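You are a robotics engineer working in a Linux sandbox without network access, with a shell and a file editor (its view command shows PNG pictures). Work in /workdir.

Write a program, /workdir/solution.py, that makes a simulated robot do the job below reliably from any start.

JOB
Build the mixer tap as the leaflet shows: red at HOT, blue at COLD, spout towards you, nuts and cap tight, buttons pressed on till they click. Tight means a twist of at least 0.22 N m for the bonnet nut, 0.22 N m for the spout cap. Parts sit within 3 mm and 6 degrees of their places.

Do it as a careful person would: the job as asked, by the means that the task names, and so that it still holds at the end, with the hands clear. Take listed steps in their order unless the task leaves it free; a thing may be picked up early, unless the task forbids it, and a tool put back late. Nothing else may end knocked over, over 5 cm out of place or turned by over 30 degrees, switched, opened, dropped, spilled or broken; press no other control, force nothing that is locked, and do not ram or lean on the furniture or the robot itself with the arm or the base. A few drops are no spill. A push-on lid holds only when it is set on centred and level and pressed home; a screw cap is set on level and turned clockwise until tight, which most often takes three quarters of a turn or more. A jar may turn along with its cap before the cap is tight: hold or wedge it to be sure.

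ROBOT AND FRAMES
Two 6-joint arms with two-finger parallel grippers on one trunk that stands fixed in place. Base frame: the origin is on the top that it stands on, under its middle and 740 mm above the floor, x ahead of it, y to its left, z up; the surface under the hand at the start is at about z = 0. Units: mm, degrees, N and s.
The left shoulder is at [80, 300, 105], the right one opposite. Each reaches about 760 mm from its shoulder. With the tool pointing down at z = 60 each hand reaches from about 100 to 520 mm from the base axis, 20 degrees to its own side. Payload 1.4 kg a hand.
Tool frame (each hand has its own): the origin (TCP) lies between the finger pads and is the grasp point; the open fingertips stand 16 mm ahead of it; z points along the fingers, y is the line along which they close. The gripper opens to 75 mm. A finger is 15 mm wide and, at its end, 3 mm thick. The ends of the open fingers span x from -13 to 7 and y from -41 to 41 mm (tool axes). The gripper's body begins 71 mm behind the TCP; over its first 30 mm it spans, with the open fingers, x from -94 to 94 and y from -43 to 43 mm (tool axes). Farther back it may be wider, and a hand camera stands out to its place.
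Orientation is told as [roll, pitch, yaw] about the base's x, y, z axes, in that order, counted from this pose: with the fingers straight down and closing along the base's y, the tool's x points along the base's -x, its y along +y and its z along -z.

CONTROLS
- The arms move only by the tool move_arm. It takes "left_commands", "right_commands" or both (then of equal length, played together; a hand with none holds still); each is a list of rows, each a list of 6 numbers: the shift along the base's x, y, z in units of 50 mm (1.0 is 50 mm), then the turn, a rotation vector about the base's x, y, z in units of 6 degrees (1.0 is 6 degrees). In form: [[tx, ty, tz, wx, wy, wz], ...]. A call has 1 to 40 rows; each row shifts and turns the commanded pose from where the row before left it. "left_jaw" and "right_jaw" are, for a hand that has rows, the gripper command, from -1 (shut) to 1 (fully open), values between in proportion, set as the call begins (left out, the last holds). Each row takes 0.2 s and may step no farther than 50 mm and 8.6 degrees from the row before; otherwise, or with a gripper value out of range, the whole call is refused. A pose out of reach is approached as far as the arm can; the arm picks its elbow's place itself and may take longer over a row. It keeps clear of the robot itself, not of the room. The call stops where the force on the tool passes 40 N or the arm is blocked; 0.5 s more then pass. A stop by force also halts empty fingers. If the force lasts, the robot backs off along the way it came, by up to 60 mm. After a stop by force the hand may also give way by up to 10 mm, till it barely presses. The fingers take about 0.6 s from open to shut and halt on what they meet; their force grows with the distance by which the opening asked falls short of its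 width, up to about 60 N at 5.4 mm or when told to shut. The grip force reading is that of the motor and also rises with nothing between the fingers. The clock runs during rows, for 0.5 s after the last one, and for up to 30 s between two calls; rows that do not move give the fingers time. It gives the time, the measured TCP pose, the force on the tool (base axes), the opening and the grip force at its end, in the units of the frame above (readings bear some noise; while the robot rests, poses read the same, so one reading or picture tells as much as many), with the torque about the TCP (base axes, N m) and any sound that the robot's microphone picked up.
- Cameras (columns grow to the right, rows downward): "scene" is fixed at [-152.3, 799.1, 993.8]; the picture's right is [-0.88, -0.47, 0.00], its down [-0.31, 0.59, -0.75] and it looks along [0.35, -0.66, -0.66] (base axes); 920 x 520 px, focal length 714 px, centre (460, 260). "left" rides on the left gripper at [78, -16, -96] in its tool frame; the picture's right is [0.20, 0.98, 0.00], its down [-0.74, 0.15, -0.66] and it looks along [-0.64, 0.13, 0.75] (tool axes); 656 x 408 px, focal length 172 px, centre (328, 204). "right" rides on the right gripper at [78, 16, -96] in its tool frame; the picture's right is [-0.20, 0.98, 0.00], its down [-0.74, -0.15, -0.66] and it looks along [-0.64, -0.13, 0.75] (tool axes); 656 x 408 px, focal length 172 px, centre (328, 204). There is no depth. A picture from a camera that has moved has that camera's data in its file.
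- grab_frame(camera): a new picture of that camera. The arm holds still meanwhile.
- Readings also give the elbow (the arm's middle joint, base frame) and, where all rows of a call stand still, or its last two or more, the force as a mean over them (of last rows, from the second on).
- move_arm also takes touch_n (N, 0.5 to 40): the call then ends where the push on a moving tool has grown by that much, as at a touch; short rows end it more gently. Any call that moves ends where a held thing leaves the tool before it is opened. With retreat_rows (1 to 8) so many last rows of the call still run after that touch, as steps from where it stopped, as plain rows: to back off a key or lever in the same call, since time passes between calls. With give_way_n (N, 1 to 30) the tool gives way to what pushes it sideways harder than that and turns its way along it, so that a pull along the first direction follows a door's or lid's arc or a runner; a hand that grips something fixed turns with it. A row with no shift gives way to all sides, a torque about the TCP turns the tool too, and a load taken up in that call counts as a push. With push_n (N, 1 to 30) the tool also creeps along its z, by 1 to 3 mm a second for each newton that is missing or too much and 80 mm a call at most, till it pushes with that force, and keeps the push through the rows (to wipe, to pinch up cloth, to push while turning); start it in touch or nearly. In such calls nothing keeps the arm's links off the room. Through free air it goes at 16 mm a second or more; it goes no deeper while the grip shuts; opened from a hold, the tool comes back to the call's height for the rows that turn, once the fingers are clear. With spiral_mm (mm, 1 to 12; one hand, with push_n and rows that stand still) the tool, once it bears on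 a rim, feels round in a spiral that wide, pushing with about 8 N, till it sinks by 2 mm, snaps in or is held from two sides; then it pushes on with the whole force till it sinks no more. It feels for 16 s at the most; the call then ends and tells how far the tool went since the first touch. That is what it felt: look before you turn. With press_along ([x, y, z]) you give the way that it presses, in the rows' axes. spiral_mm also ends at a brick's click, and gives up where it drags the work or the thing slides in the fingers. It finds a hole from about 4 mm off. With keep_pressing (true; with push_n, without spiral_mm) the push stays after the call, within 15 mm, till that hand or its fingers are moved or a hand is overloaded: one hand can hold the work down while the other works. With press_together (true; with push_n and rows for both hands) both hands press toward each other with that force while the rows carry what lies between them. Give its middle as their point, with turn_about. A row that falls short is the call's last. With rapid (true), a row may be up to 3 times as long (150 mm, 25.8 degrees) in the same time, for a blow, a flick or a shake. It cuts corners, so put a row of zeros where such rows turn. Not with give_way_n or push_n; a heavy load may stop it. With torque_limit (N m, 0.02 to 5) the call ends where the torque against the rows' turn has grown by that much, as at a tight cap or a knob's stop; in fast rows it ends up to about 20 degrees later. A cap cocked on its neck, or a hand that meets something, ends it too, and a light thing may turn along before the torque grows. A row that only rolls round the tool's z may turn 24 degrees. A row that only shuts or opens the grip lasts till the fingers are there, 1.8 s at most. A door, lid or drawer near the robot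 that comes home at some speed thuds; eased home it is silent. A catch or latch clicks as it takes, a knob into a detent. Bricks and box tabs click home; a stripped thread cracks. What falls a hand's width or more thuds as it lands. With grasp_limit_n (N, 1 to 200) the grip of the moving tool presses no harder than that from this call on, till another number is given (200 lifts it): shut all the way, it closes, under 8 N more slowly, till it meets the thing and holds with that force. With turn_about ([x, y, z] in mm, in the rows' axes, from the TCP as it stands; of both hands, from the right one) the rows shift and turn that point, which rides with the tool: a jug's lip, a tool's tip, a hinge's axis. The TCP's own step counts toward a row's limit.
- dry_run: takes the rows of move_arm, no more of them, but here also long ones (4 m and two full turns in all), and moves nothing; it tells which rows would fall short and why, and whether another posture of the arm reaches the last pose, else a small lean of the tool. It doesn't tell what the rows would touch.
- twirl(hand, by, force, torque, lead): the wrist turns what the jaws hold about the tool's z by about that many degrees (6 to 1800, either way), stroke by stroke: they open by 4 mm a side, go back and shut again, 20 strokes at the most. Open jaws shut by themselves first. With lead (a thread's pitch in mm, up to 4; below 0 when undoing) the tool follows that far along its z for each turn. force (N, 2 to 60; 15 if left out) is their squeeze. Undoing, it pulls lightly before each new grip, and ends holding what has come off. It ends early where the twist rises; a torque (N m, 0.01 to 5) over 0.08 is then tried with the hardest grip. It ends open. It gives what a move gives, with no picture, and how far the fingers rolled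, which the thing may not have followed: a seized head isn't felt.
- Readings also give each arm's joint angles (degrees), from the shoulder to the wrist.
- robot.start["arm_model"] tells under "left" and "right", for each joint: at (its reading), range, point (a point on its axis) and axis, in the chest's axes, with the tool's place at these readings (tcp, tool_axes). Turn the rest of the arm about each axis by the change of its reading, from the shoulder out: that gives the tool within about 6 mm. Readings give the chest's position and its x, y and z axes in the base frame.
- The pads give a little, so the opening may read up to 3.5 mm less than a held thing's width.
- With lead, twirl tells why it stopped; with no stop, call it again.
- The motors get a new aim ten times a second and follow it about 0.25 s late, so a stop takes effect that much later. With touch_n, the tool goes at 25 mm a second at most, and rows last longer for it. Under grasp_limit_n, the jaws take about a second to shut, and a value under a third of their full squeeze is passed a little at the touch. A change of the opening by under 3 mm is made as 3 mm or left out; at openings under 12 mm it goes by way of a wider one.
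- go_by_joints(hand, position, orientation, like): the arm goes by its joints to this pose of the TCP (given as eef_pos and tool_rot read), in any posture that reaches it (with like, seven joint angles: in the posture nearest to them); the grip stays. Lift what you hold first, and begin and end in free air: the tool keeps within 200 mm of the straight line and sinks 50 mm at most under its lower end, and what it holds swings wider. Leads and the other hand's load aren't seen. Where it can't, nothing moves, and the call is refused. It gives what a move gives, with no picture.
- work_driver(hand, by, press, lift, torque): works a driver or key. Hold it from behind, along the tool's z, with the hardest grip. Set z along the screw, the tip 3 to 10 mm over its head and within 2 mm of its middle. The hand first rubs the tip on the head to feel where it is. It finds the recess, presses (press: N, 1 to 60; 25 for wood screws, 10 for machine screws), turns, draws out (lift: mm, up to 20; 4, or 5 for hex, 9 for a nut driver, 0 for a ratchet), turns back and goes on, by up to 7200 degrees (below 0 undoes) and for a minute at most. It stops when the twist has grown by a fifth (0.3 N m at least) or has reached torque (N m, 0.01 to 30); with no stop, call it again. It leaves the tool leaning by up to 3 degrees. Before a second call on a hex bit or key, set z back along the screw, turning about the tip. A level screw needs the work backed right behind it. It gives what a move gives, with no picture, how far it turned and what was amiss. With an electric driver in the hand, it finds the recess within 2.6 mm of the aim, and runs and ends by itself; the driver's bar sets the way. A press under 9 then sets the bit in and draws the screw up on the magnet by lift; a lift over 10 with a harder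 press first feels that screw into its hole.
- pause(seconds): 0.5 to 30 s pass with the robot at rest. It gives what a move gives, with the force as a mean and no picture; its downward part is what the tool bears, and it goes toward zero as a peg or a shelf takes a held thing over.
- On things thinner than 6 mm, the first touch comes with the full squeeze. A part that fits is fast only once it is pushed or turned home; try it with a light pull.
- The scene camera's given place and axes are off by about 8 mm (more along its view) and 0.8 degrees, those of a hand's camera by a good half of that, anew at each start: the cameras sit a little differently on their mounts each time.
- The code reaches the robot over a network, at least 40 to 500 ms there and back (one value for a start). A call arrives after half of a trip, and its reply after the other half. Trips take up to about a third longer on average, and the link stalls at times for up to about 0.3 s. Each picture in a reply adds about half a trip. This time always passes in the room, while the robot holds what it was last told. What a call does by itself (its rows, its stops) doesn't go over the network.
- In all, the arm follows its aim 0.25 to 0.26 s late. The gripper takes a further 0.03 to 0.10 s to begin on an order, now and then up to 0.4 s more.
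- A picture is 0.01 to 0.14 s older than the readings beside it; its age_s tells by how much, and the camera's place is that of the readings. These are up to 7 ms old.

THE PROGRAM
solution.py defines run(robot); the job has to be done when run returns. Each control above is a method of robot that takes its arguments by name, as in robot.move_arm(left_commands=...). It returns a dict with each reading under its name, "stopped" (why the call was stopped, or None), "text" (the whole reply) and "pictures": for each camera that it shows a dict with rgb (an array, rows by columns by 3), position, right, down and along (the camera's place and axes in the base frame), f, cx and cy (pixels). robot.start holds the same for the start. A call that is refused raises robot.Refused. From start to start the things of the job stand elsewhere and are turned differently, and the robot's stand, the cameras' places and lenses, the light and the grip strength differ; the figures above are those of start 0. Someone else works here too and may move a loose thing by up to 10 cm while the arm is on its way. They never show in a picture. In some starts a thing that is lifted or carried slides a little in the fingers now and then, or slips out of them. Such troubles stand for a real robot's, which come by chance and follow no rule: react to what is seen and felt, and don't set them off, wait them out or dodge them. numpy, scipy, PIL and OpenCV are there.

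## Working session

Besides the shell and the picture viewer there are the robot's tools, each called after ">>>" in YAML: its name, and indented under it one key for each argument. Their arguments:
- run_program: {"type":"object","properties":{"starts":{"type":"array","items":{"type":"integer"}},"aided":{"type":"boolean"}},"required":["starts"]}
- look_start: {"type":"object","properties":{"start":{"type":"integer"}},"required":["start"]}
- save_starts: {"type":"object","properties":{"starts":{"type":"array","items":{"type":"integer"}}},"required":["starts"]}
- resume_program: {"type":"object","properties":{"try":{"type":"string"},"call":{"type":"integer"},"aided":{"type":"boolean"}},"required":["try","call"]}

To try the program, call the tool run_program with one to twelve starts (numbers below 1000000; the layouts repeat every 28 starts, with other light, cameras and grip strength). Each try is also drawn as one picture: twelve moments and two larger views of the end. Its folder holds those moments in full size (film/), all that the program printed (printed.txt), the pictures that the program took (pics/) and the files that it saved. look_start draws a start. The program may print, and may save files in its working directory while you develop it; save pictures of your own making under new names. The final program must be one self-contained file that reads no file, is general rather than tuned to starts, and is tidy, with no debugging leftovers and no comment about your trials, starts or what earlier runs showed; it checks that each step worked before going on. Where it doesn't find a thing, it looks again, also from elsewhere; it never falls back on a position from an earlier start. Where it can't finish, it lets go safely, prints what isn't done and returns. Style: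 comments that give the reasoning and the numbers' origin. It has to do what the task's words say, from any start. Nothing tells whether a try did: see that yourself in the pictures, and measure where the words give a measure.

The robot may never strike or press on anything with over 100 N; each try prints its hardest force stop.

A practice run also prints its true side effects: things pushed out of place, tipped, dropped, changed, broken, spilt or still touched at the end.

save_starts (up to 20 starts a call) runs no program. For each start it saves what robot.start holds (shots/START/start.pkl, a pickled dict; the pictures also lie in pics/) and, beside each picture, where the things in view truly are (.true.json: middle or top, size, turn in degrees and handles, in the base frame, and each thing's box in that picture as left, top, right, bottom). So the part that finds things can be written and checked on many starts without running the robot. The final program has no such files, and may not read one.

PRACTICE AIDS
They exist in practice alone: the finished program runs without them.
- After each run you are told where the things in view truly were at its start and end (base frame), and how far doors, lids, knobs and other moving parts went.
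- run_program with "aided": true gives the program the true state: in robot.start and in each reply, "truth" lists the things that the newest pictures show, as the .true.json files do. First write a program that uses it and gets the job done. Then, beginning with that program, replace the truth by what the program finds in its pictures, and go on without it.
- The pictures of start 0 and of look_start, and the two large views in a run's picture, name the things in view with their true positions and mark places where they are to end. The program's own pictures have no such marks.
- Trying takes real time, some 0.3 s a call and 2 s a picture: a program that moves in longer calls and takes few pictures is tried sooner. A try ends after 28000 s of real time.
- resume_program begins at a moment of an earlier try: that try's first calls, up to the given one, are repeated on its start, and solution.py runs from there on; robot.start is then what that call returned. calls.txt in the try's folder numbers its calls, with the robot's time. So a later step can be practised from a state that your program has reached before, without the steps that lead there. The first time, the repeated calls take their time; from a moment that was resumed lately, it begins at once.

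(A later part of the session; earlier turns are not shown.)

>>> run_program:
  starts: [143,146,158,159,160,161,162,163,164,165,167]

```text
start 143: the program ran to its end; ended at 1793 s after 1035 calls; force stops 0; side effects: none; picture: runs/024_start143/film.png
truly, at the start (base frame, mm): base plate middle [339.0, 107.0, 17.0], turned 0.0 degrees; deck cover middle [282.0, 23.0, 8.0], turned 5.0 degrees; valve seat middle [175.0, -45.0, 5.0], turned -88.0 degrees; hot cartridge middle [213.0, 229.0, 39.0], turned -96.0 degrees; bell cover middle [423.0, -228.0, 17.0], turned -88.0 degrees; tap knob middle [378.0, 180.0, 12.0], turned -93.0 degrees; bearing ring middle [158.0, -227.0, 4.0], turned -98.0 degrees; valve seat middle [247.0, -109.0, 5.0], turned -89.0 degrees; cold cartridge middle [312.0, 219.0, 39.0], turned -96.0 degrees; bell cover middle [417.0, -300.0, 17.0], turned -84.0 degrees; tap knob middle [595.0, 165.0, 12.0], turned -65.0 degrees; bearing ring middle [224.0, -315.0, 4.0], turned -117.0 degrees; diverter middle [262.0, 224.0, 21.0], turned -96.0 degrees; spout middle [387.0, -383.0, 40.0], turned -92.0 degrees; bonnet nut middle [453.0, -65.0, 7.0], turned -113.0 degrees; hot button middle [208.0, -130.0, 6.0], turned -65.0 degrees
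truly, at the end (base frame, mm): base plate middle [323.0, -189.0, 33.0], turned 90.0 degrees; deck cover middle [323.0, -190.0, 43.0], turned 90.0 degrees; bell cover middle [322.0, -90.0, 68.0], turned -73.0 degrees; tap knob middle [323.0, -91.0, 96.0], turned 121.0 degrees; bearing ring middle [323.0, -190.0, 55.0], turned -59.0 degrees; bell cover middle [322.0, -290.0, 68.0], turned -113.0 degrees; tap knob middle [322.0, -290.0, 96.0], turned -169.0 degrees; bearing ring middle [324.0, -191.0, 95.0], turned -31.0 degrees; diverter middle [323.0, -190.0, 95.0], turned 154.0 degrees; spout middle [251.0, -188.0, 91.0], turned -92.0 degrees; hot button middle [323.0, -90.0, 114.0], turned -94.0 degrees; cold button middle [323.0, -290.0, 114.0], turned 167.0 degrees; spout cap middle [323.0, -190.0, 110.0], turned -112.0 degrees; buffer middle [278.0, 310.0, 21.0], turned 0.0 degrees; wooden stand middle [389.0, -383.0, 17.0], turned -92.0 degrees; fridge door middle [328.0, 560.0, 46.0], turned -90.0 degrees
Trouble: the cold cartridge was dropped on purpose.
Trouble: the bonnet nut was dropped on purpose.
Trouble: the spout cap is not where it was.
Trouble: the bearing ring was dropped on purpose.
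The tap is built.

start 146: the program ran to its end; ended at 2437 s after 1296 calls; force stops 1, the hardest at 40 N; side effects: none; picture: runs/024_start146/film.png
truly, at the start (base frame, mm): base plate middle [360.0, 115.0, 17.0], turned 1.0 degrees; deck cover middle [276.0, 27.0, 8.0], turned 1.0 degrees; valve seat middle [179.0, -47.0, 5.0], turned -126.0 degrees; hot cartridge middle [129.0, 222.0, 39.0], turned -109.0 degrees; bell cover middle [417.0, -222.0, 17.0], turned -80.0 degrees; tap knob middle [376.0, 222.0, 12.0], turned -69.0 degrees; bearing ring middle [160.0, -226.0, 4.0], turned -116.0 degrees; valve seat middle [196.0, -119.0, 5.0], turned -105.0 degrees; cold cartridge middle [224.0, 189.0, 39.0], turned -109.0 degrees; bell cover middle [435.0, -309.0, 17.0], turned -94.0 degrees; tap knob middle [598.0, 112.0, 12.0], turned -101.0 degrees; bearing ring middle [228.0, -347.0, 4.0], turned -89.0 degrees; diverter middle [176.0, 205.0, 21.0], turned -109.0 degrees; spout middle [389.0, -413.0, 40.0], turned -78.0 degrees; bonnet nut middle [438.0, -81.0, 7.0], turned -91.0 degrees; hot button middle [233.0, -110.0, 6.0], turned -96.0 degrees
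truly, at the end (base frame, mm): base plate middle [323.0, -189.0, 33.0], turned 90.0 degrees; deck cover middle [322.0, -190.0, 43.0], turned 90.0 degrees; bell cover middle [323.0, -91.0, 68.0], turned 52.0 degrees; tap knob middle [323.0, -290.0, 96.0], turned 165.0 degrees; bearing ring middle [323.0, -190.0, 55.0], turned -103.0 degrees; bell cover middle [322.0, -290.0, 68.0], turned -109.0 degrees; tap knob middle [323.0, -90.0, 96.0], turned -127.0 degrees; bearing ring middle [323.0, -191.0, 95.0], turned -95.0 degrees; diverter middle [323.0, -190.0, 95.0], turned 97.0 degrees; spout middle [251.0, -188.0, 91.0], turned -92.0 degrees; hot button middle [323.0, -90.0, 114.0], turned -147.0 degrees; cold button middle [323.0, -290.0, 114.0], turned -141.0 degrees; spout cap middle [323.0, -190.0, 110.0], turned 23.0 degrees; buffer middle [278.0, 310.0, 21.0], turned 0.0 degrees; wooden stand middle [390.0, -414.0, 17.0], turned -78.0 degrees; fridge door middle [328.0, 560.0, 46.0], turned -90.0 degrees
Trouble: the hot cartridge was dropped on purpose.
Trouble: the cold cartridge was dropped on purpose.
Trouble: the cold cartridge does not go down its post.
Trouble: the bell cover is not where it was.
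Trouble: the bell cover was dropped on purpose.
Trouble: the diverter was dropped on purpose.
Trouble: the right hand was stopped on its way (stopped in row 26 (right hand): the force on the tool passed its limit at 40 N (the readings are from after the stop); the commanded pose is now the measured one).
Trouble: the diverter is not where it should be.
Trouble: the diverter is not where it should be.
Trouble: the diverter is not where it should be.
Trouble: the bearing ring was dropped on purpose.
Trouble: the right hand was stopped on its way (stopped in row 11 (right hand): the arm was blocked (arm near the robot's body); the commanded pose is now the measured one).
Trouble: the right hand was stopped on its way (stopped in row 10 (right hand): the arm was blocked (arm near the robot's body); the commanded pose is now the measured one).
Trouble: the right hand was stopped on its way (stopped in row 11 (right hand): the arm was blocked (arm near the robot's body); the commanded pose is now the measured one).
Trouble: the right hand was stopped on its way (stopped in row 10 (right hand): the arm was blocked (arm near the robot's body); the commanded pose is now the measured one).
Trouble: the right hand was stopped on its way (stopped in row 11 (right hand): the arm was blocked (arm near the robot's body); the commanded pose is now the measured one).
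The tap is built.

start 158: the program ran to its end; ended at 3977 s after 2673 calls; force stops 0; side effects: none; picture: runs/024_start158/film.png
truly, at the start (base frame, mm): base plate middle [343.0, 113.0, 17.0], turned 0.0 degrees; deck cover middle [324.0, 23.0, 8.0], turned 7.0 degrees; valve seat middle [194.0, -50.0, 5.0], turned -66.0 degrees; hot cartridge middle [198.0, 190.0, 39.0], turned -69.0 degrees; bell cover middle [435.0, -229.0, 17.0], turned -89.0 degrees; tap knob middle [377.0, 209.0, 12.0], turned -78.0 degrees; bearing ring middle [158.0, -176.0, 4.0], turned -77.0 degrees; valve seat middle [237.0, -89.0, 5.0], turned -91.0 degrees; cold cartridge middle [291.0, 227.0, 39.0], turned -69.0 degrees; bell cover middle [434.0, -313.0, 17.0], turned -114.0 degrees; tap knob middle [504.0, 220.0, 12.0], turned -58.0 degrees; bearing ring middle [162.0, -256.0, 4.0], turned -68.0 degrees; diverter middle [244.0, 208.0, 21.0], turned -69.0 degrees; spout middle [403.0, -429.0, 40.0], turned -95.0 degrees; bonnet nut middle [426.0, -73.0, 7.0], turned -103.0 degrees; hot button middle [234.0, -164.0, 6.0], turned -65.0 degrees
truly, at the end (base frame, mm): base plate middle [323.0, -189.0, 33.0], turned 90.0 degrees; deck cover middle [323.0, -191.0, 43.0], turned 90.0 degrees; bell cover middle [323.0, -90.0, 68.0], turned 55.0 degrees; tap knob middle [323.0, -90.0, 96.0], turned 41.0 degrees; bearing ring middle [323.0, -190.0, 55.0], turned -87.0 degrees; bell cover middle [322.0, -290.0, 68.0], turned -47.0 degrees; tap knob middle [323.0, -290.0, 96.0], turned 150.0 degrees; bearing ring middle [324.0, -191.0, 95.0], turned -32.0 degrees; spout middle [251.0, -189.0, 91.0], turned -91.0 degrees; hot button middle [323.0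, -90.0, 114.0], turned -134.0 degrees; cold button middle [323.0, -290.0, 114.0], turned -91.0 degrees; spout cap middle [323.0, -190.0, 110.0], turned -48.0 degrees; buffer middle [278.0, 310.0, 21.0], turned 0.0 degrees; fridge door middle [328.0, 560.0, 46.0], turned -90.0 degrees; wooden stand middle [406.0, -429.0, 17.0], turned -95.0 degrees; drilled block middle [246.0, 209.0, 8.0], turned -68.0 degrees
Trouble: the bonnet nut was dropped on purpose.
Trouble: the bell cover was dropped on purpose.
Trouble: the bell cover is not where it was.
Trouble: the bell cover slipped out of the fingers.
Trouble: the bell cover was dropped on purpose.
Trouble: the tap knob was dropped on purpose.
Trouble: the tap knob slipped out of the fingers.
Trouble: the hot button was dropped on purpose.
Trouble: the cold button was dropped on purpose.
Trouble: the spout was dropped on purpose.
Trouble: the spout cap slipped out of the fingers.
The tap is built.

start 159: the program ran to its end; ended at 1740 s after 934 calls; force stops 0; side effects: none; picture: runs/024_start159/film.png
truly, at the start (base frame, mm): base plate middle [340.0, 116.0, 17.0], turned -1.0 degrees; deck cover middle [319.0, 20.0, 8.0], turned 2.0 degrees; hot cartridge middle [172.0, 197.0, 39.0], turned -69.0 degrees; bell cover middle [421.0, -239.0, 17.0], turned -90.0 degrees; tap knob middle [391.0, 228.0, 12.0], turned -78.0 degrees; valve seat middle [204.0, -117.0, 5.0], turned -118.0 degrees; cold cartridge middle [266.0, 233.0, 39.0], turned -69.0 degrees; bell cover middle [421.0, -330.0, 17.0], turned -98.0 degrees; tap knob middle [546.0, 199.0, 12.0], turned -107.0 degrees; diverter middle [219.0, 215.0, 21.0], turned -69.0 degrees; spout middle [466.0, -412.0, 40.0], turned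 -84.0 degrees; bonnet nut middle [417.0, -80.0, 7.0], turned -71.0 degrees; hot button middle [250.0, -138.0, 6.0], turned -81.0 degrees; bonnet nut middle [423.0, -155.0, 7.0], turned -86.0 degrees; cold button middle [225.0, -205.0, 6.0], turned -97.0 degrees; spout cap middle [315.0, -414.0, 11.0], turned -70.0 degrees
truly, at the end (base frame, mm): base plate middle [323.0, -190.0, 33.0], turned 90.0 degrees; deck cover middle [323.0, -191.0, 43.0], turned 90.0 degrees; bell cover middle [323.0, -90.0, 68.0], turned 61.0 degrees; tap knob middle [323.0, -90.0, 96.0], turned -147.0 degrees; bearing ring middle [322.0, -190.0, 55.0], turned -55.0 degrees; bell cover middle [322.0, -290.0, 68.0], turned -108.0 degrees; tap knob middle [323.0, -290.0, 96.0], turned 139.0 degrees; bearing ring middle [324.0, -191.0, 95.0], turned -58.0 degrees; diverter middle [323.0, -190.0, 95.0], turned 131.0 degrees; spout middle [251.0, -189.0, 91.0], turned -91.0 degrees; hot button middle [323.0, -90.0, 114.0], turned -125.0 degrees; cold button middle [323.0, -290.0, 114.0], turned -171.0 degrees; spout cap middle [323.0, -190.0, 110.0], turned -67.0 degrees; buffer middle [278.0, 310.0, 21.0], turned 0.0 degrees; fridge door middle [328.0, 560.0, 46.0], turned -90.0 degrees; drilled block middle [220.0, 216.0, 8.0], turned -69.0 degrees
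Trouble: the bell cover was dropped on purpose.
Trouble: the diverter was dropped on purpose.
The tap is built.

start 160: the program ran to its end; ended at 2520 s after 961 calls; force stops 0; side effects: none; picture: runs/024_start160/film.png
truly, at the start (base frame, mm): base plate middle [329.0, 115.0, 17.0], turned -1.0 degrees; deck cover middle [309.0, 32.0, 8.0], turned 0.0 degrees; valve seat middle [163.0, -133.0, 5.0], turned -51.0 degrees; hot cartridge middle [141.0, 241.0, 39.0], turned -113.0 degrees; bell cover middle [441.0, -236.0, 17.0], turned -82.0 degrees; tap knob middle [351.0, 218.0, 12.0], turned -74.0 degrees; bearing ring middle [242.0, -271.0, 4.0], turned -88.0 degrees; valve seat middle [208.0, -71.0, 5.0], turned -61.0 degrees; cold cartridge middle [233.0, 203.0, 39.0], turned -113.0 degrees; bell cover middle [438.0, -310.0, 17.0], turned -90.0 degrees; tap knob middle [516.0, 161.0, 12.0], turned -61.0 degrees; bearing ring middle [239.0, -361.0, 4.0], turned -93.0 degrees; diverter middle [187.0, 222.0, 21.0], turned -113.0 degrees; spout middle [411.0, -378.0, 40.0], turned -91.0 degrees; bonnet nut middle [409.0, -59.0, 7.0], turned -89.0 degrees; hot button middle [179.0, -202.0, 6.0], turned -73.0 degrees
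truly, at the end (base frame, mm): base plate middle [323.0, -189.0, 33.0], turned 90.0 degrees; deck cover middle [323.0, -190.0, 43.0], turned 90.0 degrees; bell cover middle [323.0, -90.0, 68.0], turned -3.0 degrees; tap knob middle [323.0, -290.0, 96.0], turned -97.0 degrees; bearing ring middle [322.0, -190.0, 55.0], turned 172.0 degrees; bell cover middle [322.0, -291.0, 68.0], turned 180.0 degrees; tap knob middle [323.0, -90.0, 96.0], turned 161.0 degrees; bearing ring middle [239.0, -361.0, 4.0], turned -93.0 degrees; diverter middle [323.0, -190.0, 95.0], turned 139.0 degrees; spout middle [365.0, -355.0, 18.0], turned -120.0 degrees; hot button middle [323.0, -90.0, 114.0], turned -23.0 degrees; cold button middle [324.0, -290.0, 114.0], turned -149.0 degrees; spout cap middle [167.0, -297.0, 11.0], turned -72.0 degrees; buffer middle [278.0, 310.0, 21.0], turned 0.0 degrees; fridge door middle [328.0, 560.0, 46.0], turned -90.0 degrees; drilled block middle [188.0, 221.0, 8.0], turned -113.0 degrees
Trouble: the cold cartridge was dropped on purpose.
Trouble: the bell cover was dropped on purpose.
Trouble: the tap knob was dropped on purpose.
Trouble: the diverter was dropped on purpose.
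Trouble: the spout was dropped on purpose.
Trouble: neither hand can take the spout.
Trouble: neither hand can take the spout.
Trouble: neither hand can take the spout.
Trouble: neither hand can take the spout.
Trouble: neither hand can take the spout.
Trouble: neither hand can take the spout.
Trouble: neither hand can take the spout.
Trouble: neither hand can take the spout.
Trouble: neither hand can take the spout.
Giving up: the spout could not be mounted.
Not done: spout, bearing ring, spout cap.

start 161: the program ran to its end; ended at 2042 s after 1049 calls; force stops 0; side effects: none; picture: runs/024_start161/film.png
truly, at the start (base frame, mm): base plate middle [330.0, 126.0, 17.0], turned 2.0 degrees; deck cover middle [344.0, 26.0, 8.0], turned 7.0 degrees; valve seat middle [112.0, -157.0, 5.0], turned -114.0 degrees; bell cover middle [459.0, -220.0, 17.0], turned -95.0 degrees; tap knob middle [399.0, 210.0, 12.0], turned -104.0 degrees; bearing ring middle [163.0, -238.0, 4.0], turned -107.0 degrees; valve seat middle [236.0, -101.0, 5.0], turned -110.0 degrees; cold cartridge middle [312.0, 210.0, 39.0], turned -88.0 degrees; bell cover middle [421.0, -310.0, 17.0], turned -96.0 degrees; tap knob middle [535.0, 198.0, 12.0], turned -94.0 degrees; bearing ring middle [216.0, -362.0, 4.0], turned -103.0 degrees; diverter middle [262.0, 207.0, 21.0], turned -88.0 degrees; spout middle [397.0, -403.0, 40.0], turned -94.0 degrees; bonnet nut middle [442.0, -72.0, 7.0], turned -79.0 degrees; hot button middle [178.0, -179.0, 6.0], turned -101.0 degrees; bonnet nut middle [443.0, -149.0, 7.0], turned -118.0 degrees
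truly, at the end (base frame, mm): base plate middle [323.0, -191.0, 33.0], turned 90.0 degrees; deck cover middle [323.0, -191.0, 43.0], turned 90.0 degrees; bell cover middle [323.0, -91.0, 68.0], turned -153.0 degrees; tap knob middle [323.0, -90.0, 96.0], turned 131.0 degrees; bearing ring middle [323.0, -191.0, 55.0], turned -84.0 degrees; bell cover middle [323.0, -290.0, 68.0], turned -112.0 degrees; tap knob middle [322.0, -290.0, 96.0], turned 167.0 degrees; bearing ring middle [324.0, -190.0, 95.0], turned -49.0 degrees; diverter middle [323.0, -190.0, 95.0], turned 165.0 degrees; spout middle [251.0, -189.0, 91.0], turned -91.0 degrees; hot button middle [323.0, -90.0, 114.0], turned -112.0 degrees; cold button middle [323.0, -290.0, 114.0], turned 100.0 degrees; spout cap middle [323.0, -190.0, 110.0], turned -171.0 degrees; buffer middle [278.0, 310.0, 21.0], turned 0.0 degrees; wooden stand middle [399.0, -404.0, 17.0], turned -94.0 degrees; fridge door middle [328.0, 560.0, 46.0], turned -90.0 degrees
Trouble: the cold button was dropped on purpose.
The tap is built.

start 162: the program ran to its end; ended at 857 s after 2247 calls; force stops 0; side effects: none; picture: runs/024_start162/film.png
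truly, at the start (base frame, mm): base plate middle [321.0, 113.0, 17.0], turned 1.0 degrees; deck cover middle [245.0, 26.0, 8.0], turned -5.0 degrees; valve seat middle [159.0, -105.0, 5.0], turned -115.0 degrees; bell cover middle [419.0, -191.0, 17.0], turned -105.0 degrees; tap knob middle [338.0, 199.0, 12.0], turned -105.0 degrees; bearing ring middle [223.0, -274.0, 4.0], turned -83.0 degrees; valve seat middle [227.0, -109.0, 5.0], turned -126.0 degrees; cold cartridge middle [266.0, 221.0, 39.0], turned -99.0 degrees; bell cover middle [437.0, -303.0, 17.0], turned -66.0 degrees; tap knob middle [544.0, 165.0, 12.0], turned -76.0 degrees; bearing ring middle [180.0, -340.0, 4.0], turned -101.0 degrees; spout middle [410.0, -402.0, 40.0], turned -91.0 degrees; bonnet nut middle [431.0, -39.0, 7.0], turned -108.0 degrees; hot button middle [185.0, -168.0, 6.0], turned -103.0 degrees; bonnet nut middle [437.0, -112.0, 7.0], turned -64.0 degrees; cold button middle [249.0, -214.0, 6.0], turned -88.0 degrees
truly, at the end (base frame, mm): base plate middle [87.0, 109.0, 28.0], turned 21.0 degrees; deck cover middle [245.0, 27.0, 8.0], turned -4.0 degrees; hot cartridge middle [167.0, 236.0, 39.0], turned -99.0 degrees; tap knob middle [338.0, 199.0, 12.0], turned -105.0 degrees; valve seat middle [227.0, -109.0, 5.0], turned -126.0 degrees; cold cartridge middle [266.0, 221.0, 39.0], turned -99.0 degrees; bell cover middle [437.0, -303.0, 17.0], turned -66.0 degrees; tap knob middle [544.0, 165.0, 12.0], turned -76.0 degrees; diverter middle [216.0, 229.0, 21.0], turned -99.0 degrees; spout middle [410.0, -402.0, 40.0], turned -91.0 degrees; bonnet nut middle [431.0, -39.0, 7.0], turned -108.0 degrees; cold button middle [249.0, -214.0, 6.0], turned -88.0 degrees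; buffer middle [278.0, 310.0, 21.0], turned 0.0 degrees; drilled block middle [216.0, 229.0, 8.0], turned -99.0 degrees; fridge door middle [328.0, 560.0, 46.0], turned -90.0 degrees; oil tin middle [398.0, 308.0, 11.0], turned -90.0 degrees
 finds no way to [ 230. -300.  160.].
Leaving out a viewpoint: the right hand finds no way to [ 230. -300.  160.].
Leaving out a viewpoint: the right hand finds no way to [ 230. -300.  160.].
Leaving out a viewpoint: the right hand finds no way to [ 230. -300.  160.].
Leaving out a viewpoint: the right hand finds no way to [ 230. -300.  160.].
Leaving out a viewpoint: the right hand finds no way to [ 230. -300.  160.].
Leaving out a viewpoint: the right hand finds no way to [ 230. -300.  160.].
Leaving out a viewpoint: the right hand finds no way to [ 230. -300.  160.].
Leaving out a viewpoint: the right hand finds no way to [ 230. -300.  160.].
Leaving out a viewpoint: the right hand finds no way to [ 230. -300.  160.].
Leaving out a viewpoint: the right hand finds no way to [ 230. -300.  160.].
Leaving out a viewpoint: the right hand finds no way to [ 230. -300.  160.].
Leaving out a viewpoint: the right hand finds no way to [ 230. -300.  160.].
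Leaving out a viewpoint: the right hand finds no way to [ 230. -300.  160.].
Leaving out a viewpoint: the right hand finds no way to [ 230. -300.  160.].
Leaving out a viewpoint: the right hand finds no way to [ 230. -300.  160.].
Leaving out a viewpoint: the right hand finds no way to [ 230. -300.  160.].
Leaving out a viewpoint: the right hand finds no way to [ 230. -300.  160.].
Leaving out a viewpoint: the right hand finds no way to [ 230. -300.  160.].
Leaving out a viewpoint: the right hand finds no way to [ 230. -300.  160.].
Leaving out a viewpoint: the right hand finds no way to [ 230. -300.  160.].
Leaving out a viewpoint: the right hand finds no way to [ 230. -300.  160.].
Leaving out a viewpoint: the right hand finds no way to [ 230. -300.  160.].
Leaving out a viewpoint: the right hand finds no way to [ 230. -300.  160.].
Leaving out a viewpoint: the right hand finds no way to [ 230. -300.  160.].
Leaving out a viewpoint: the right hand finds no way to [ 230. -300.  160.].
Leaving out a viewpoint: the right hand finds no way to [ 230. -300.  160.].
Leaving out a viewpoint: the right hand finds no way to [ 230. -300.  160.].
Giving up: operands could not be broadcast together with shapes (88,) (88,110,85) .
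Trouble: the right hand finds no way to [ 230. -300.  160.].
Not done: base plate, deck cover, valve seat, valve seat, hot cartridge, cold cartridge, bonnet nut, bonnet nut, bell cover, bell cover, tap knob, tap knob, hot button, cold button, diverter, bearing ring, spout, bearing ring, spout cap.

start 163: the program ran to its end; ended at 2520 s after 1120 calls; force stops 0; side effects: none; picture: runs/024_start163/film.png
truly, at the start (base frame, mm): base plate middle [343.0, 113.0, 17.0], turned 0.0 degrees; deck cover middle [351.0, 28.0, 8.0], turned -6.0 degrees; valve seat middle [150.0, -147.0, 5.0], turned -116.0 degrees; hot cartridge middle [169.0, 210.0, 39.0], turned -104.0 degrees; bell cover middle [456.0, -227.0, 17.0], turned -77.0 degrees; tap knob middle [378.0, 226.0, 12.0], turned -107.0 degrees; bearing ring middle [173.0, -257.0, 4.0], turned -90.0 degrees; valve seat middle [182.0, -100.0, 5.0], turned -94.0 degrees; cold cartridge middle [266.0, 186.0, 39.0], turned -104.0 degrees; bell cover middle [432.0, -317.0, 17.0], turned -88.0 degrees; bearing ring middle [170.0, -332.0, 4.0], turned -91.0 degrees; diverter middle [218.0, 198.0, 21.0], turned -104.0 degrees; spout middle [364.0, -387.0, 40.0], turned -90.0 degrees; bonnet nut middle [460.0, -81.0, 7.0], turned -84.0 degrees; hot button middle [228.0, -159.0, 6.0], turned -74.0 degrees; bonnet nut middle [403.0, -150.0, 7.0], turned -90.0 degrees
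truly, at the end (base frame, mm): base plate middle [323.0, -190.0, 33.0], turned 90.0 degrees; deck cover middle [323.0, -191.0, 43.0], turned 90.0 degrees; bell cover middle [323.0, -91.0, 68.0], turned -35.0 degrees; tap knob middle [323.0, -89.0, 96.0], turned 174.0 degrees; bearing ring middle [323.0, -190.0, 55.0], turned -64.0 degrees; bell cover middle [322.0, -290.0, 68.0], turned -146.0 degrees; tap knob middle [323.0, -290.0, 96.0], turned 73.0 degrees; bearing ring middle [324.0, -191.0, 95.0], turned -33.0 degrees; diverter middle [323.0, -190.0, 95.0], turned -113.0 degrees; spout middle [251.0, -189.0, 91.0], turned -91.0 degrees; hot button middle [323.0, -90.0, 114.0], turned -117.0 degrees; cold button middle [323.0, -290.0, 114.0], turned 164.0 degrees; spout cap middle [323.0, -190.0, 110.0], turned -98.0 degrees; buffer middle [278.0, 310.0, 21.0], turned 0.0 degrees; wooden stand middle [368.0, -388.0, 17.0], turned -90.0 degrees; fridge door middle [328.0, 560.0, 46.0], turned -90.0 degrees
Trouble: the deck cover was dropped on purpose.
Trouble: the deck cover is not where it was.
Trouble: neither hand can take the deck cover.
Trouble: neither hand can take the deck cover.
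Trouble: the cold cartridge was dropped on purpose.
Trouble: the diverter was dropped on purpose.
The tap is built.

start 164: the program ran to its end; ended at 2273 s after 1010 calls; force stops 0; side effects: none; picture: runs/024_start164/film.png
truly, at the start (base frame, mm): base plate middle [337.0, 113.0, 17.0], turned 1.0 degrees; deck cover middle [336.0, 35.0, 8.0], turned 2.0 degrees; valve seat middle [170.0, -160.0, 5.0], turned -77.0 degrees; hot cartridge middle [193.0, 194.0, 39.0], turned -66.0 degrees; bell cover middle [442.0, -220.0, 17.0], turned -82.0 degrees; tap knob middle [367.0, 194.0, 12.0], turned -108.0 degrees; bearing ring middle [163.0, -230.0, 4.0], turned -70.0 degrees; valve seat middle [222.0, -56.0, 5.0], turned -125.0 degrees; bell cover middle [424.0, -307.0, 17.0], turned -78.0 degrees; tap knob middle [518.0, 161.0, 12.0], turned -64.0 degrees; bearing ring middle [244.0, -332.0, 4.0], turned -83.0 degrees; diverter middle [239.0, 215.0, 21.0], turned -66.0 degrees; spout middle [438.0, -403.0, 40.0], turned -94.0 degrees; bonnet nut middle [416.0, -40.0, 7.0], turned -95.0 degrees; hot button middle [227.0, -99.0, 6.0], turned -116.0 degrees; bonnet nut middle [437.0, -124.0, 7.0], turned -88.0 degrees
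truly, at the end (base frame, mm): base plate middle [323.0, -190.0, 33.0], turned 90.0 degrees; deck cover middle [323.0, -191.0, 43.0], turned 90.0 degrees; bell cover middle [322.0, -90.0, 68.0], turned -174.0 degrees; tap knob middle [323.0, -90.0, 96.0], turned -157.0 degrees; bearing ring middle [323.0, -191.0, 55.0], turned -52.0 degrees; bell cover middle [322.0, -291.0, 68.0], turned -54.0 degrees; tap knob middle [323.0, -290.0, 96.0], turned -161.0 degrees; bearing ring middle [323.0, -190.0, 95.0], turned 14.0 degrees; diverter middle [323.0, -190.0, 95.0], turned -168.0 degrees; spout middle [251.0, -188.0, 91.0], turned -92.0 degrees; hot button middle [323.0, -90.0, 114.0], turned -150.0 degrees; cold button middle [323.0, -290.0, 114.0], turned -152.0 degrees; spout cap middle [323.0, -190.0, 110.0], turned -92.0 degrees; buffer middle [278.0, 310.0, 21.0], turned 0.0 degrees; fridge door middle [328.0, 560.0, 46.0], turned -90.0 degrees; drilled block middle [241.0, 215.0, 8.0], turned -65.0 degrees
Trouble: the base plate was dropped on purpose.
Trouble: the cold cartridge was dropped on purpose.
Trouble: the bonnet nut was dropped on purpose.
Trouble: the bell cover was dropped on purpose.
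Trouble: the hot button is not where it was.
The tap is built.

start 165: the program ran to its end; ended at 1930 s after 932 calls; force stops 0; side effects: none; picture: runs/024_start165/film.png
truly, at the start (base frame, mm): base plate middle [333.0, 118.0, 17.0], turned -1.0 degrees; deck cover middle [293.0, 17.0, 8.0], turned 8.0 degrees; valve seat middle [190.0, -87.0, 5.0], turned -81.0 degrees; hot cartridge middle [138.0, 232.0, 39.0], turned -113.0 degrees; bell cover middle [428.0, -208.0, 17.0], turned -91.0 degrees; tap knob middle [374.0, 227.0, 12.0], turned -67.0 degrees; bearing ring middle [166.0, -163.0, 4.0], turned -88.0 degrees; valve seat middle [242.0, -107.0, 5.0], turned -73.0 degrees; cold cartridge middle [230.0, 193.0, 39.0], turned -113.0 degrees; bell cover middle [440.0, -310.0, 17.0], turned -109.0 degrees; bearing ring middle [172.0, -261.0, 4.0], turned -100.0 degrees; diverter middle [184.0, 213.0, 21.0], turned -113.0 degrees; spout middle [403.0, -405.0, 40.0], turned -102.0 degrees; bonnet nut middle [411.0, -74.0, 7.0], turned -97.0 degrees; hot button middle [254.0, -167.0, 6.0], turned -93.0 degrees; bonnet nut middle [422.0, -145.0, 7.0], turned -90.0 degrees
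truly, at the end (base frame, mm): base plate middle [322.0, -190.0, 33.0], turned 90.0 degrees; deck cover middle [323.0, -191.0, 43.0], turned 90.0 degrees; bell cover middle [323.0, -91.0, 68.0], turned -106.0 degrees; tap knob middle [323.0, -90.0, 96.0], turned -147.0 degrees; bearing ring middle [166.0, -163.0, 4.0], turned -88.0 degrees; bell cover middle [323.0, -290.0, 68.0], turned -104.0 degrees; tap knob middle [323.0, -290.0, 96.0], turned 162.0 degrees; bearing ring middle [172.0, -261.0, 4.0], turned -100.0 degrees; diverter middle [290.0, -69.0, 38.0], turned 170.0 degrees; spout middle [403.0, -405.0, 40.0], turned -102.0 degrees; hot button middle [323.0, -90.0, 114.0], turned 163.0 degrees; cold button middle [323.0, -290.0, 114.0], turned -176.0 degrees; spout cap middle [167.0, -421.0, 11.0], turned -59.0 degrees; buffer middle [278.0, 310.0, 21.0], turned 0.0 degrees; fridge door middle [328.0, 560.0, 46.0], turned -90.0 degrees; wooden stand middle [404.0, -405.0, 17.0], turned -102.0 degrees
Trouble: the hot cartridge slipped out of the fingers.
Trouble: the hot cartridge was dropped on purpose.
Trouble: the diverter was dropped on purpose.
Trouble: neither hand can take the diverter.
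Trouble: neither hand can take the diverter.
Trouble: neither hand can take the diverter.
Trouble: neither hand can take the diverter.
Trouble: neither hand can take the diverter.
Trouble: neither hand can take the diverter.
Trouble: neither hand can take the diverter.
Trouble: neither hand can take the diverter.
Trouble: neither hand can take the diverter.
Giving up: the diverter could not be mounted.
Not done: diverter, bearing ring, spout, bearing ring, spout cap.

start 167: the program ran to its end; ended at 328 s after 179 calls; force stops 0; side effects: mt seat0 on the floor; picture: runs/024_start167/film.png
truly, at the start (base frame, mm): base plate middle [324.0, 125.0, 17.0], turned 3.0 degrees; deck cover middle [292.0, 21.0, 8.0], turned 7.0 degrees; valve seat middle [153.0, -168.0, 5.0], turned -107.0 degrees; hot cartridge middle [191.0, 223.0, 39.0], turned -84.0 degrees; bell cover middle [425.0, -224.0, 17.0], turned -85.0 degrees; tap knob middle [403.0, 204.0, 12.0], turned -107.0 degrees; bearing ring middle [173.0, -261.0, 4.0], turned -75.0 degrees; valve seat middle [244.0, -101.0, 5.0], turned -63.0 degrees; cold cartridge middle [291.0, 234.0, 39.0], turned -84.0 degrees; bell cover middle [414.0, -352.0, 17.0], turned -85.0 degrees; tap knob middle [510.0, 233.0, 12.0], turned -93.0 degrees; bearing ring middle [191.0, -328.0, 4.0], turned -109.0 degrees; diverter middle [241.0, 229.0, 21.0], turned -84.0 degrees; spout middle [435.0, -426.0, 40.0], turned -93.0 degrees; bonnet nut middle [421.0, -80.0, 7.0], turned -88.0 degrees; hot button middle [215.0, -162.0, 6.0], turned -84.0 degrees
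truly, at the end (base frame, mm): base plate middle [323.0, -190.0, 33.0], turned 90.0 degrees; deck cover middle [323.0, -191.0, 43.0], turned 90.0 degrees; hot cartridge middle [191.0, 223.0, 39.0], turned -84.0 degrees; bell cover middle [425.0, -224.0, 17.0], turned -85.0 degrees; tap knob middle [403.0, 204.0, 12.0], turned -107.0 degrees; bearing ring middle [173.0, -261.0, 4.0], turned -75.0 degrees; valve seat middle [244.0, -100.0, 5.0], turned -63.0 degrees; cold cartridge middle [291.0, 234.0, 39.0], turned -84.0 degrees; bell cover middle [414.0, -352.0, 17.0], turned -85.0 degrees; tap knob middle [510.0, 233.0, 12.0], turned -93.0 degrees; bearing ring middle [191.0, -328.0, 4.0], turned -109.0 degrees; diverter middle [241.0, 229.0, 21.0], turned -84.0 degrees; spout middle [435.0, -426.0, 40.0], turned -93.0 degrees; bonnet nut middle [421.0, -80.0, 7.0], turned -88.0 degrees; hot button middle [216.0, -165.0, 6.0], turned -84.0 degrees; bonnet nut middle [446.0, -147.0, 7.0], turned -81.0 degrees
Trouble: the base plate was dropped on purpose.
Trouble: the valve seat was dropped on purpose.
Giving up: the valve seat is nowhere to be seen.
Not done: valve seat, valve seat, hot cartridge, cold cartridge, bonnet nut, bonnet nut, bell cover, bell cover, tap knob, tap knob, hot button, cold button, diverter, bearing ring, spout, bearing ring, spout cap.
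```

```bash
cd /workdir && ls && wc -l src/* && ls runs | tail -30
```

```text
ba.pkl
ba.py
build.py
cam0.pkl
cam2.pkl
chk.py
cr.py
dev.py
drop.json
ed.py
ex1.py
ex2.py
ex3.py
ex4.py
ex5.py
ex6.py
ex_head.py
feas.py
fit2.py
frc.py
fs.py
full.py
hook.py
kin.py
lg.sh
mem.py
off1.py
off2.py
off3.py
off4.py
off5.py
off6.py
pics
pnp.py
resume.json
runs
shots
slides.py
smoke.py
solution.py
sp1.py
src
src_v1
src_v2
src_v3
src_v4
src_v5
src_v6
st.py
start0
sv.py
t1.py
t10.py
t11.py
t12.py
t13.py
t14.py
t15.py
t16.py
t17.py
t18.py
t19.py
t2.py
t20.py
t3.py
t4.py
t5.py
t6.py
t7.py
t8.py
t9.py
util.py
v
vis0.py
   124 src/10_base.py
   172 src/20_shapes.py
   124 src/25_parts.py
   437 src/30_vision.py
   292 src/35_find.py
    81 src/40_room.py
   245 src/50_arm.py
   777 src/60_job.py
  2252 total
019_start123
019_start124
019_start125
019_start126
019_start138
020_start119
021_start119
022_start140
022_start141
022_start142
022_start144
022_start145
022_start148
022_start150
022_start155
022_start156
022_start157
022_start166
023_start140
024_start143
024_start146
024_start158
024_start159
024_start160
024_start161
024_start162
024_start163
024_start164
024_start165
024_start167
```

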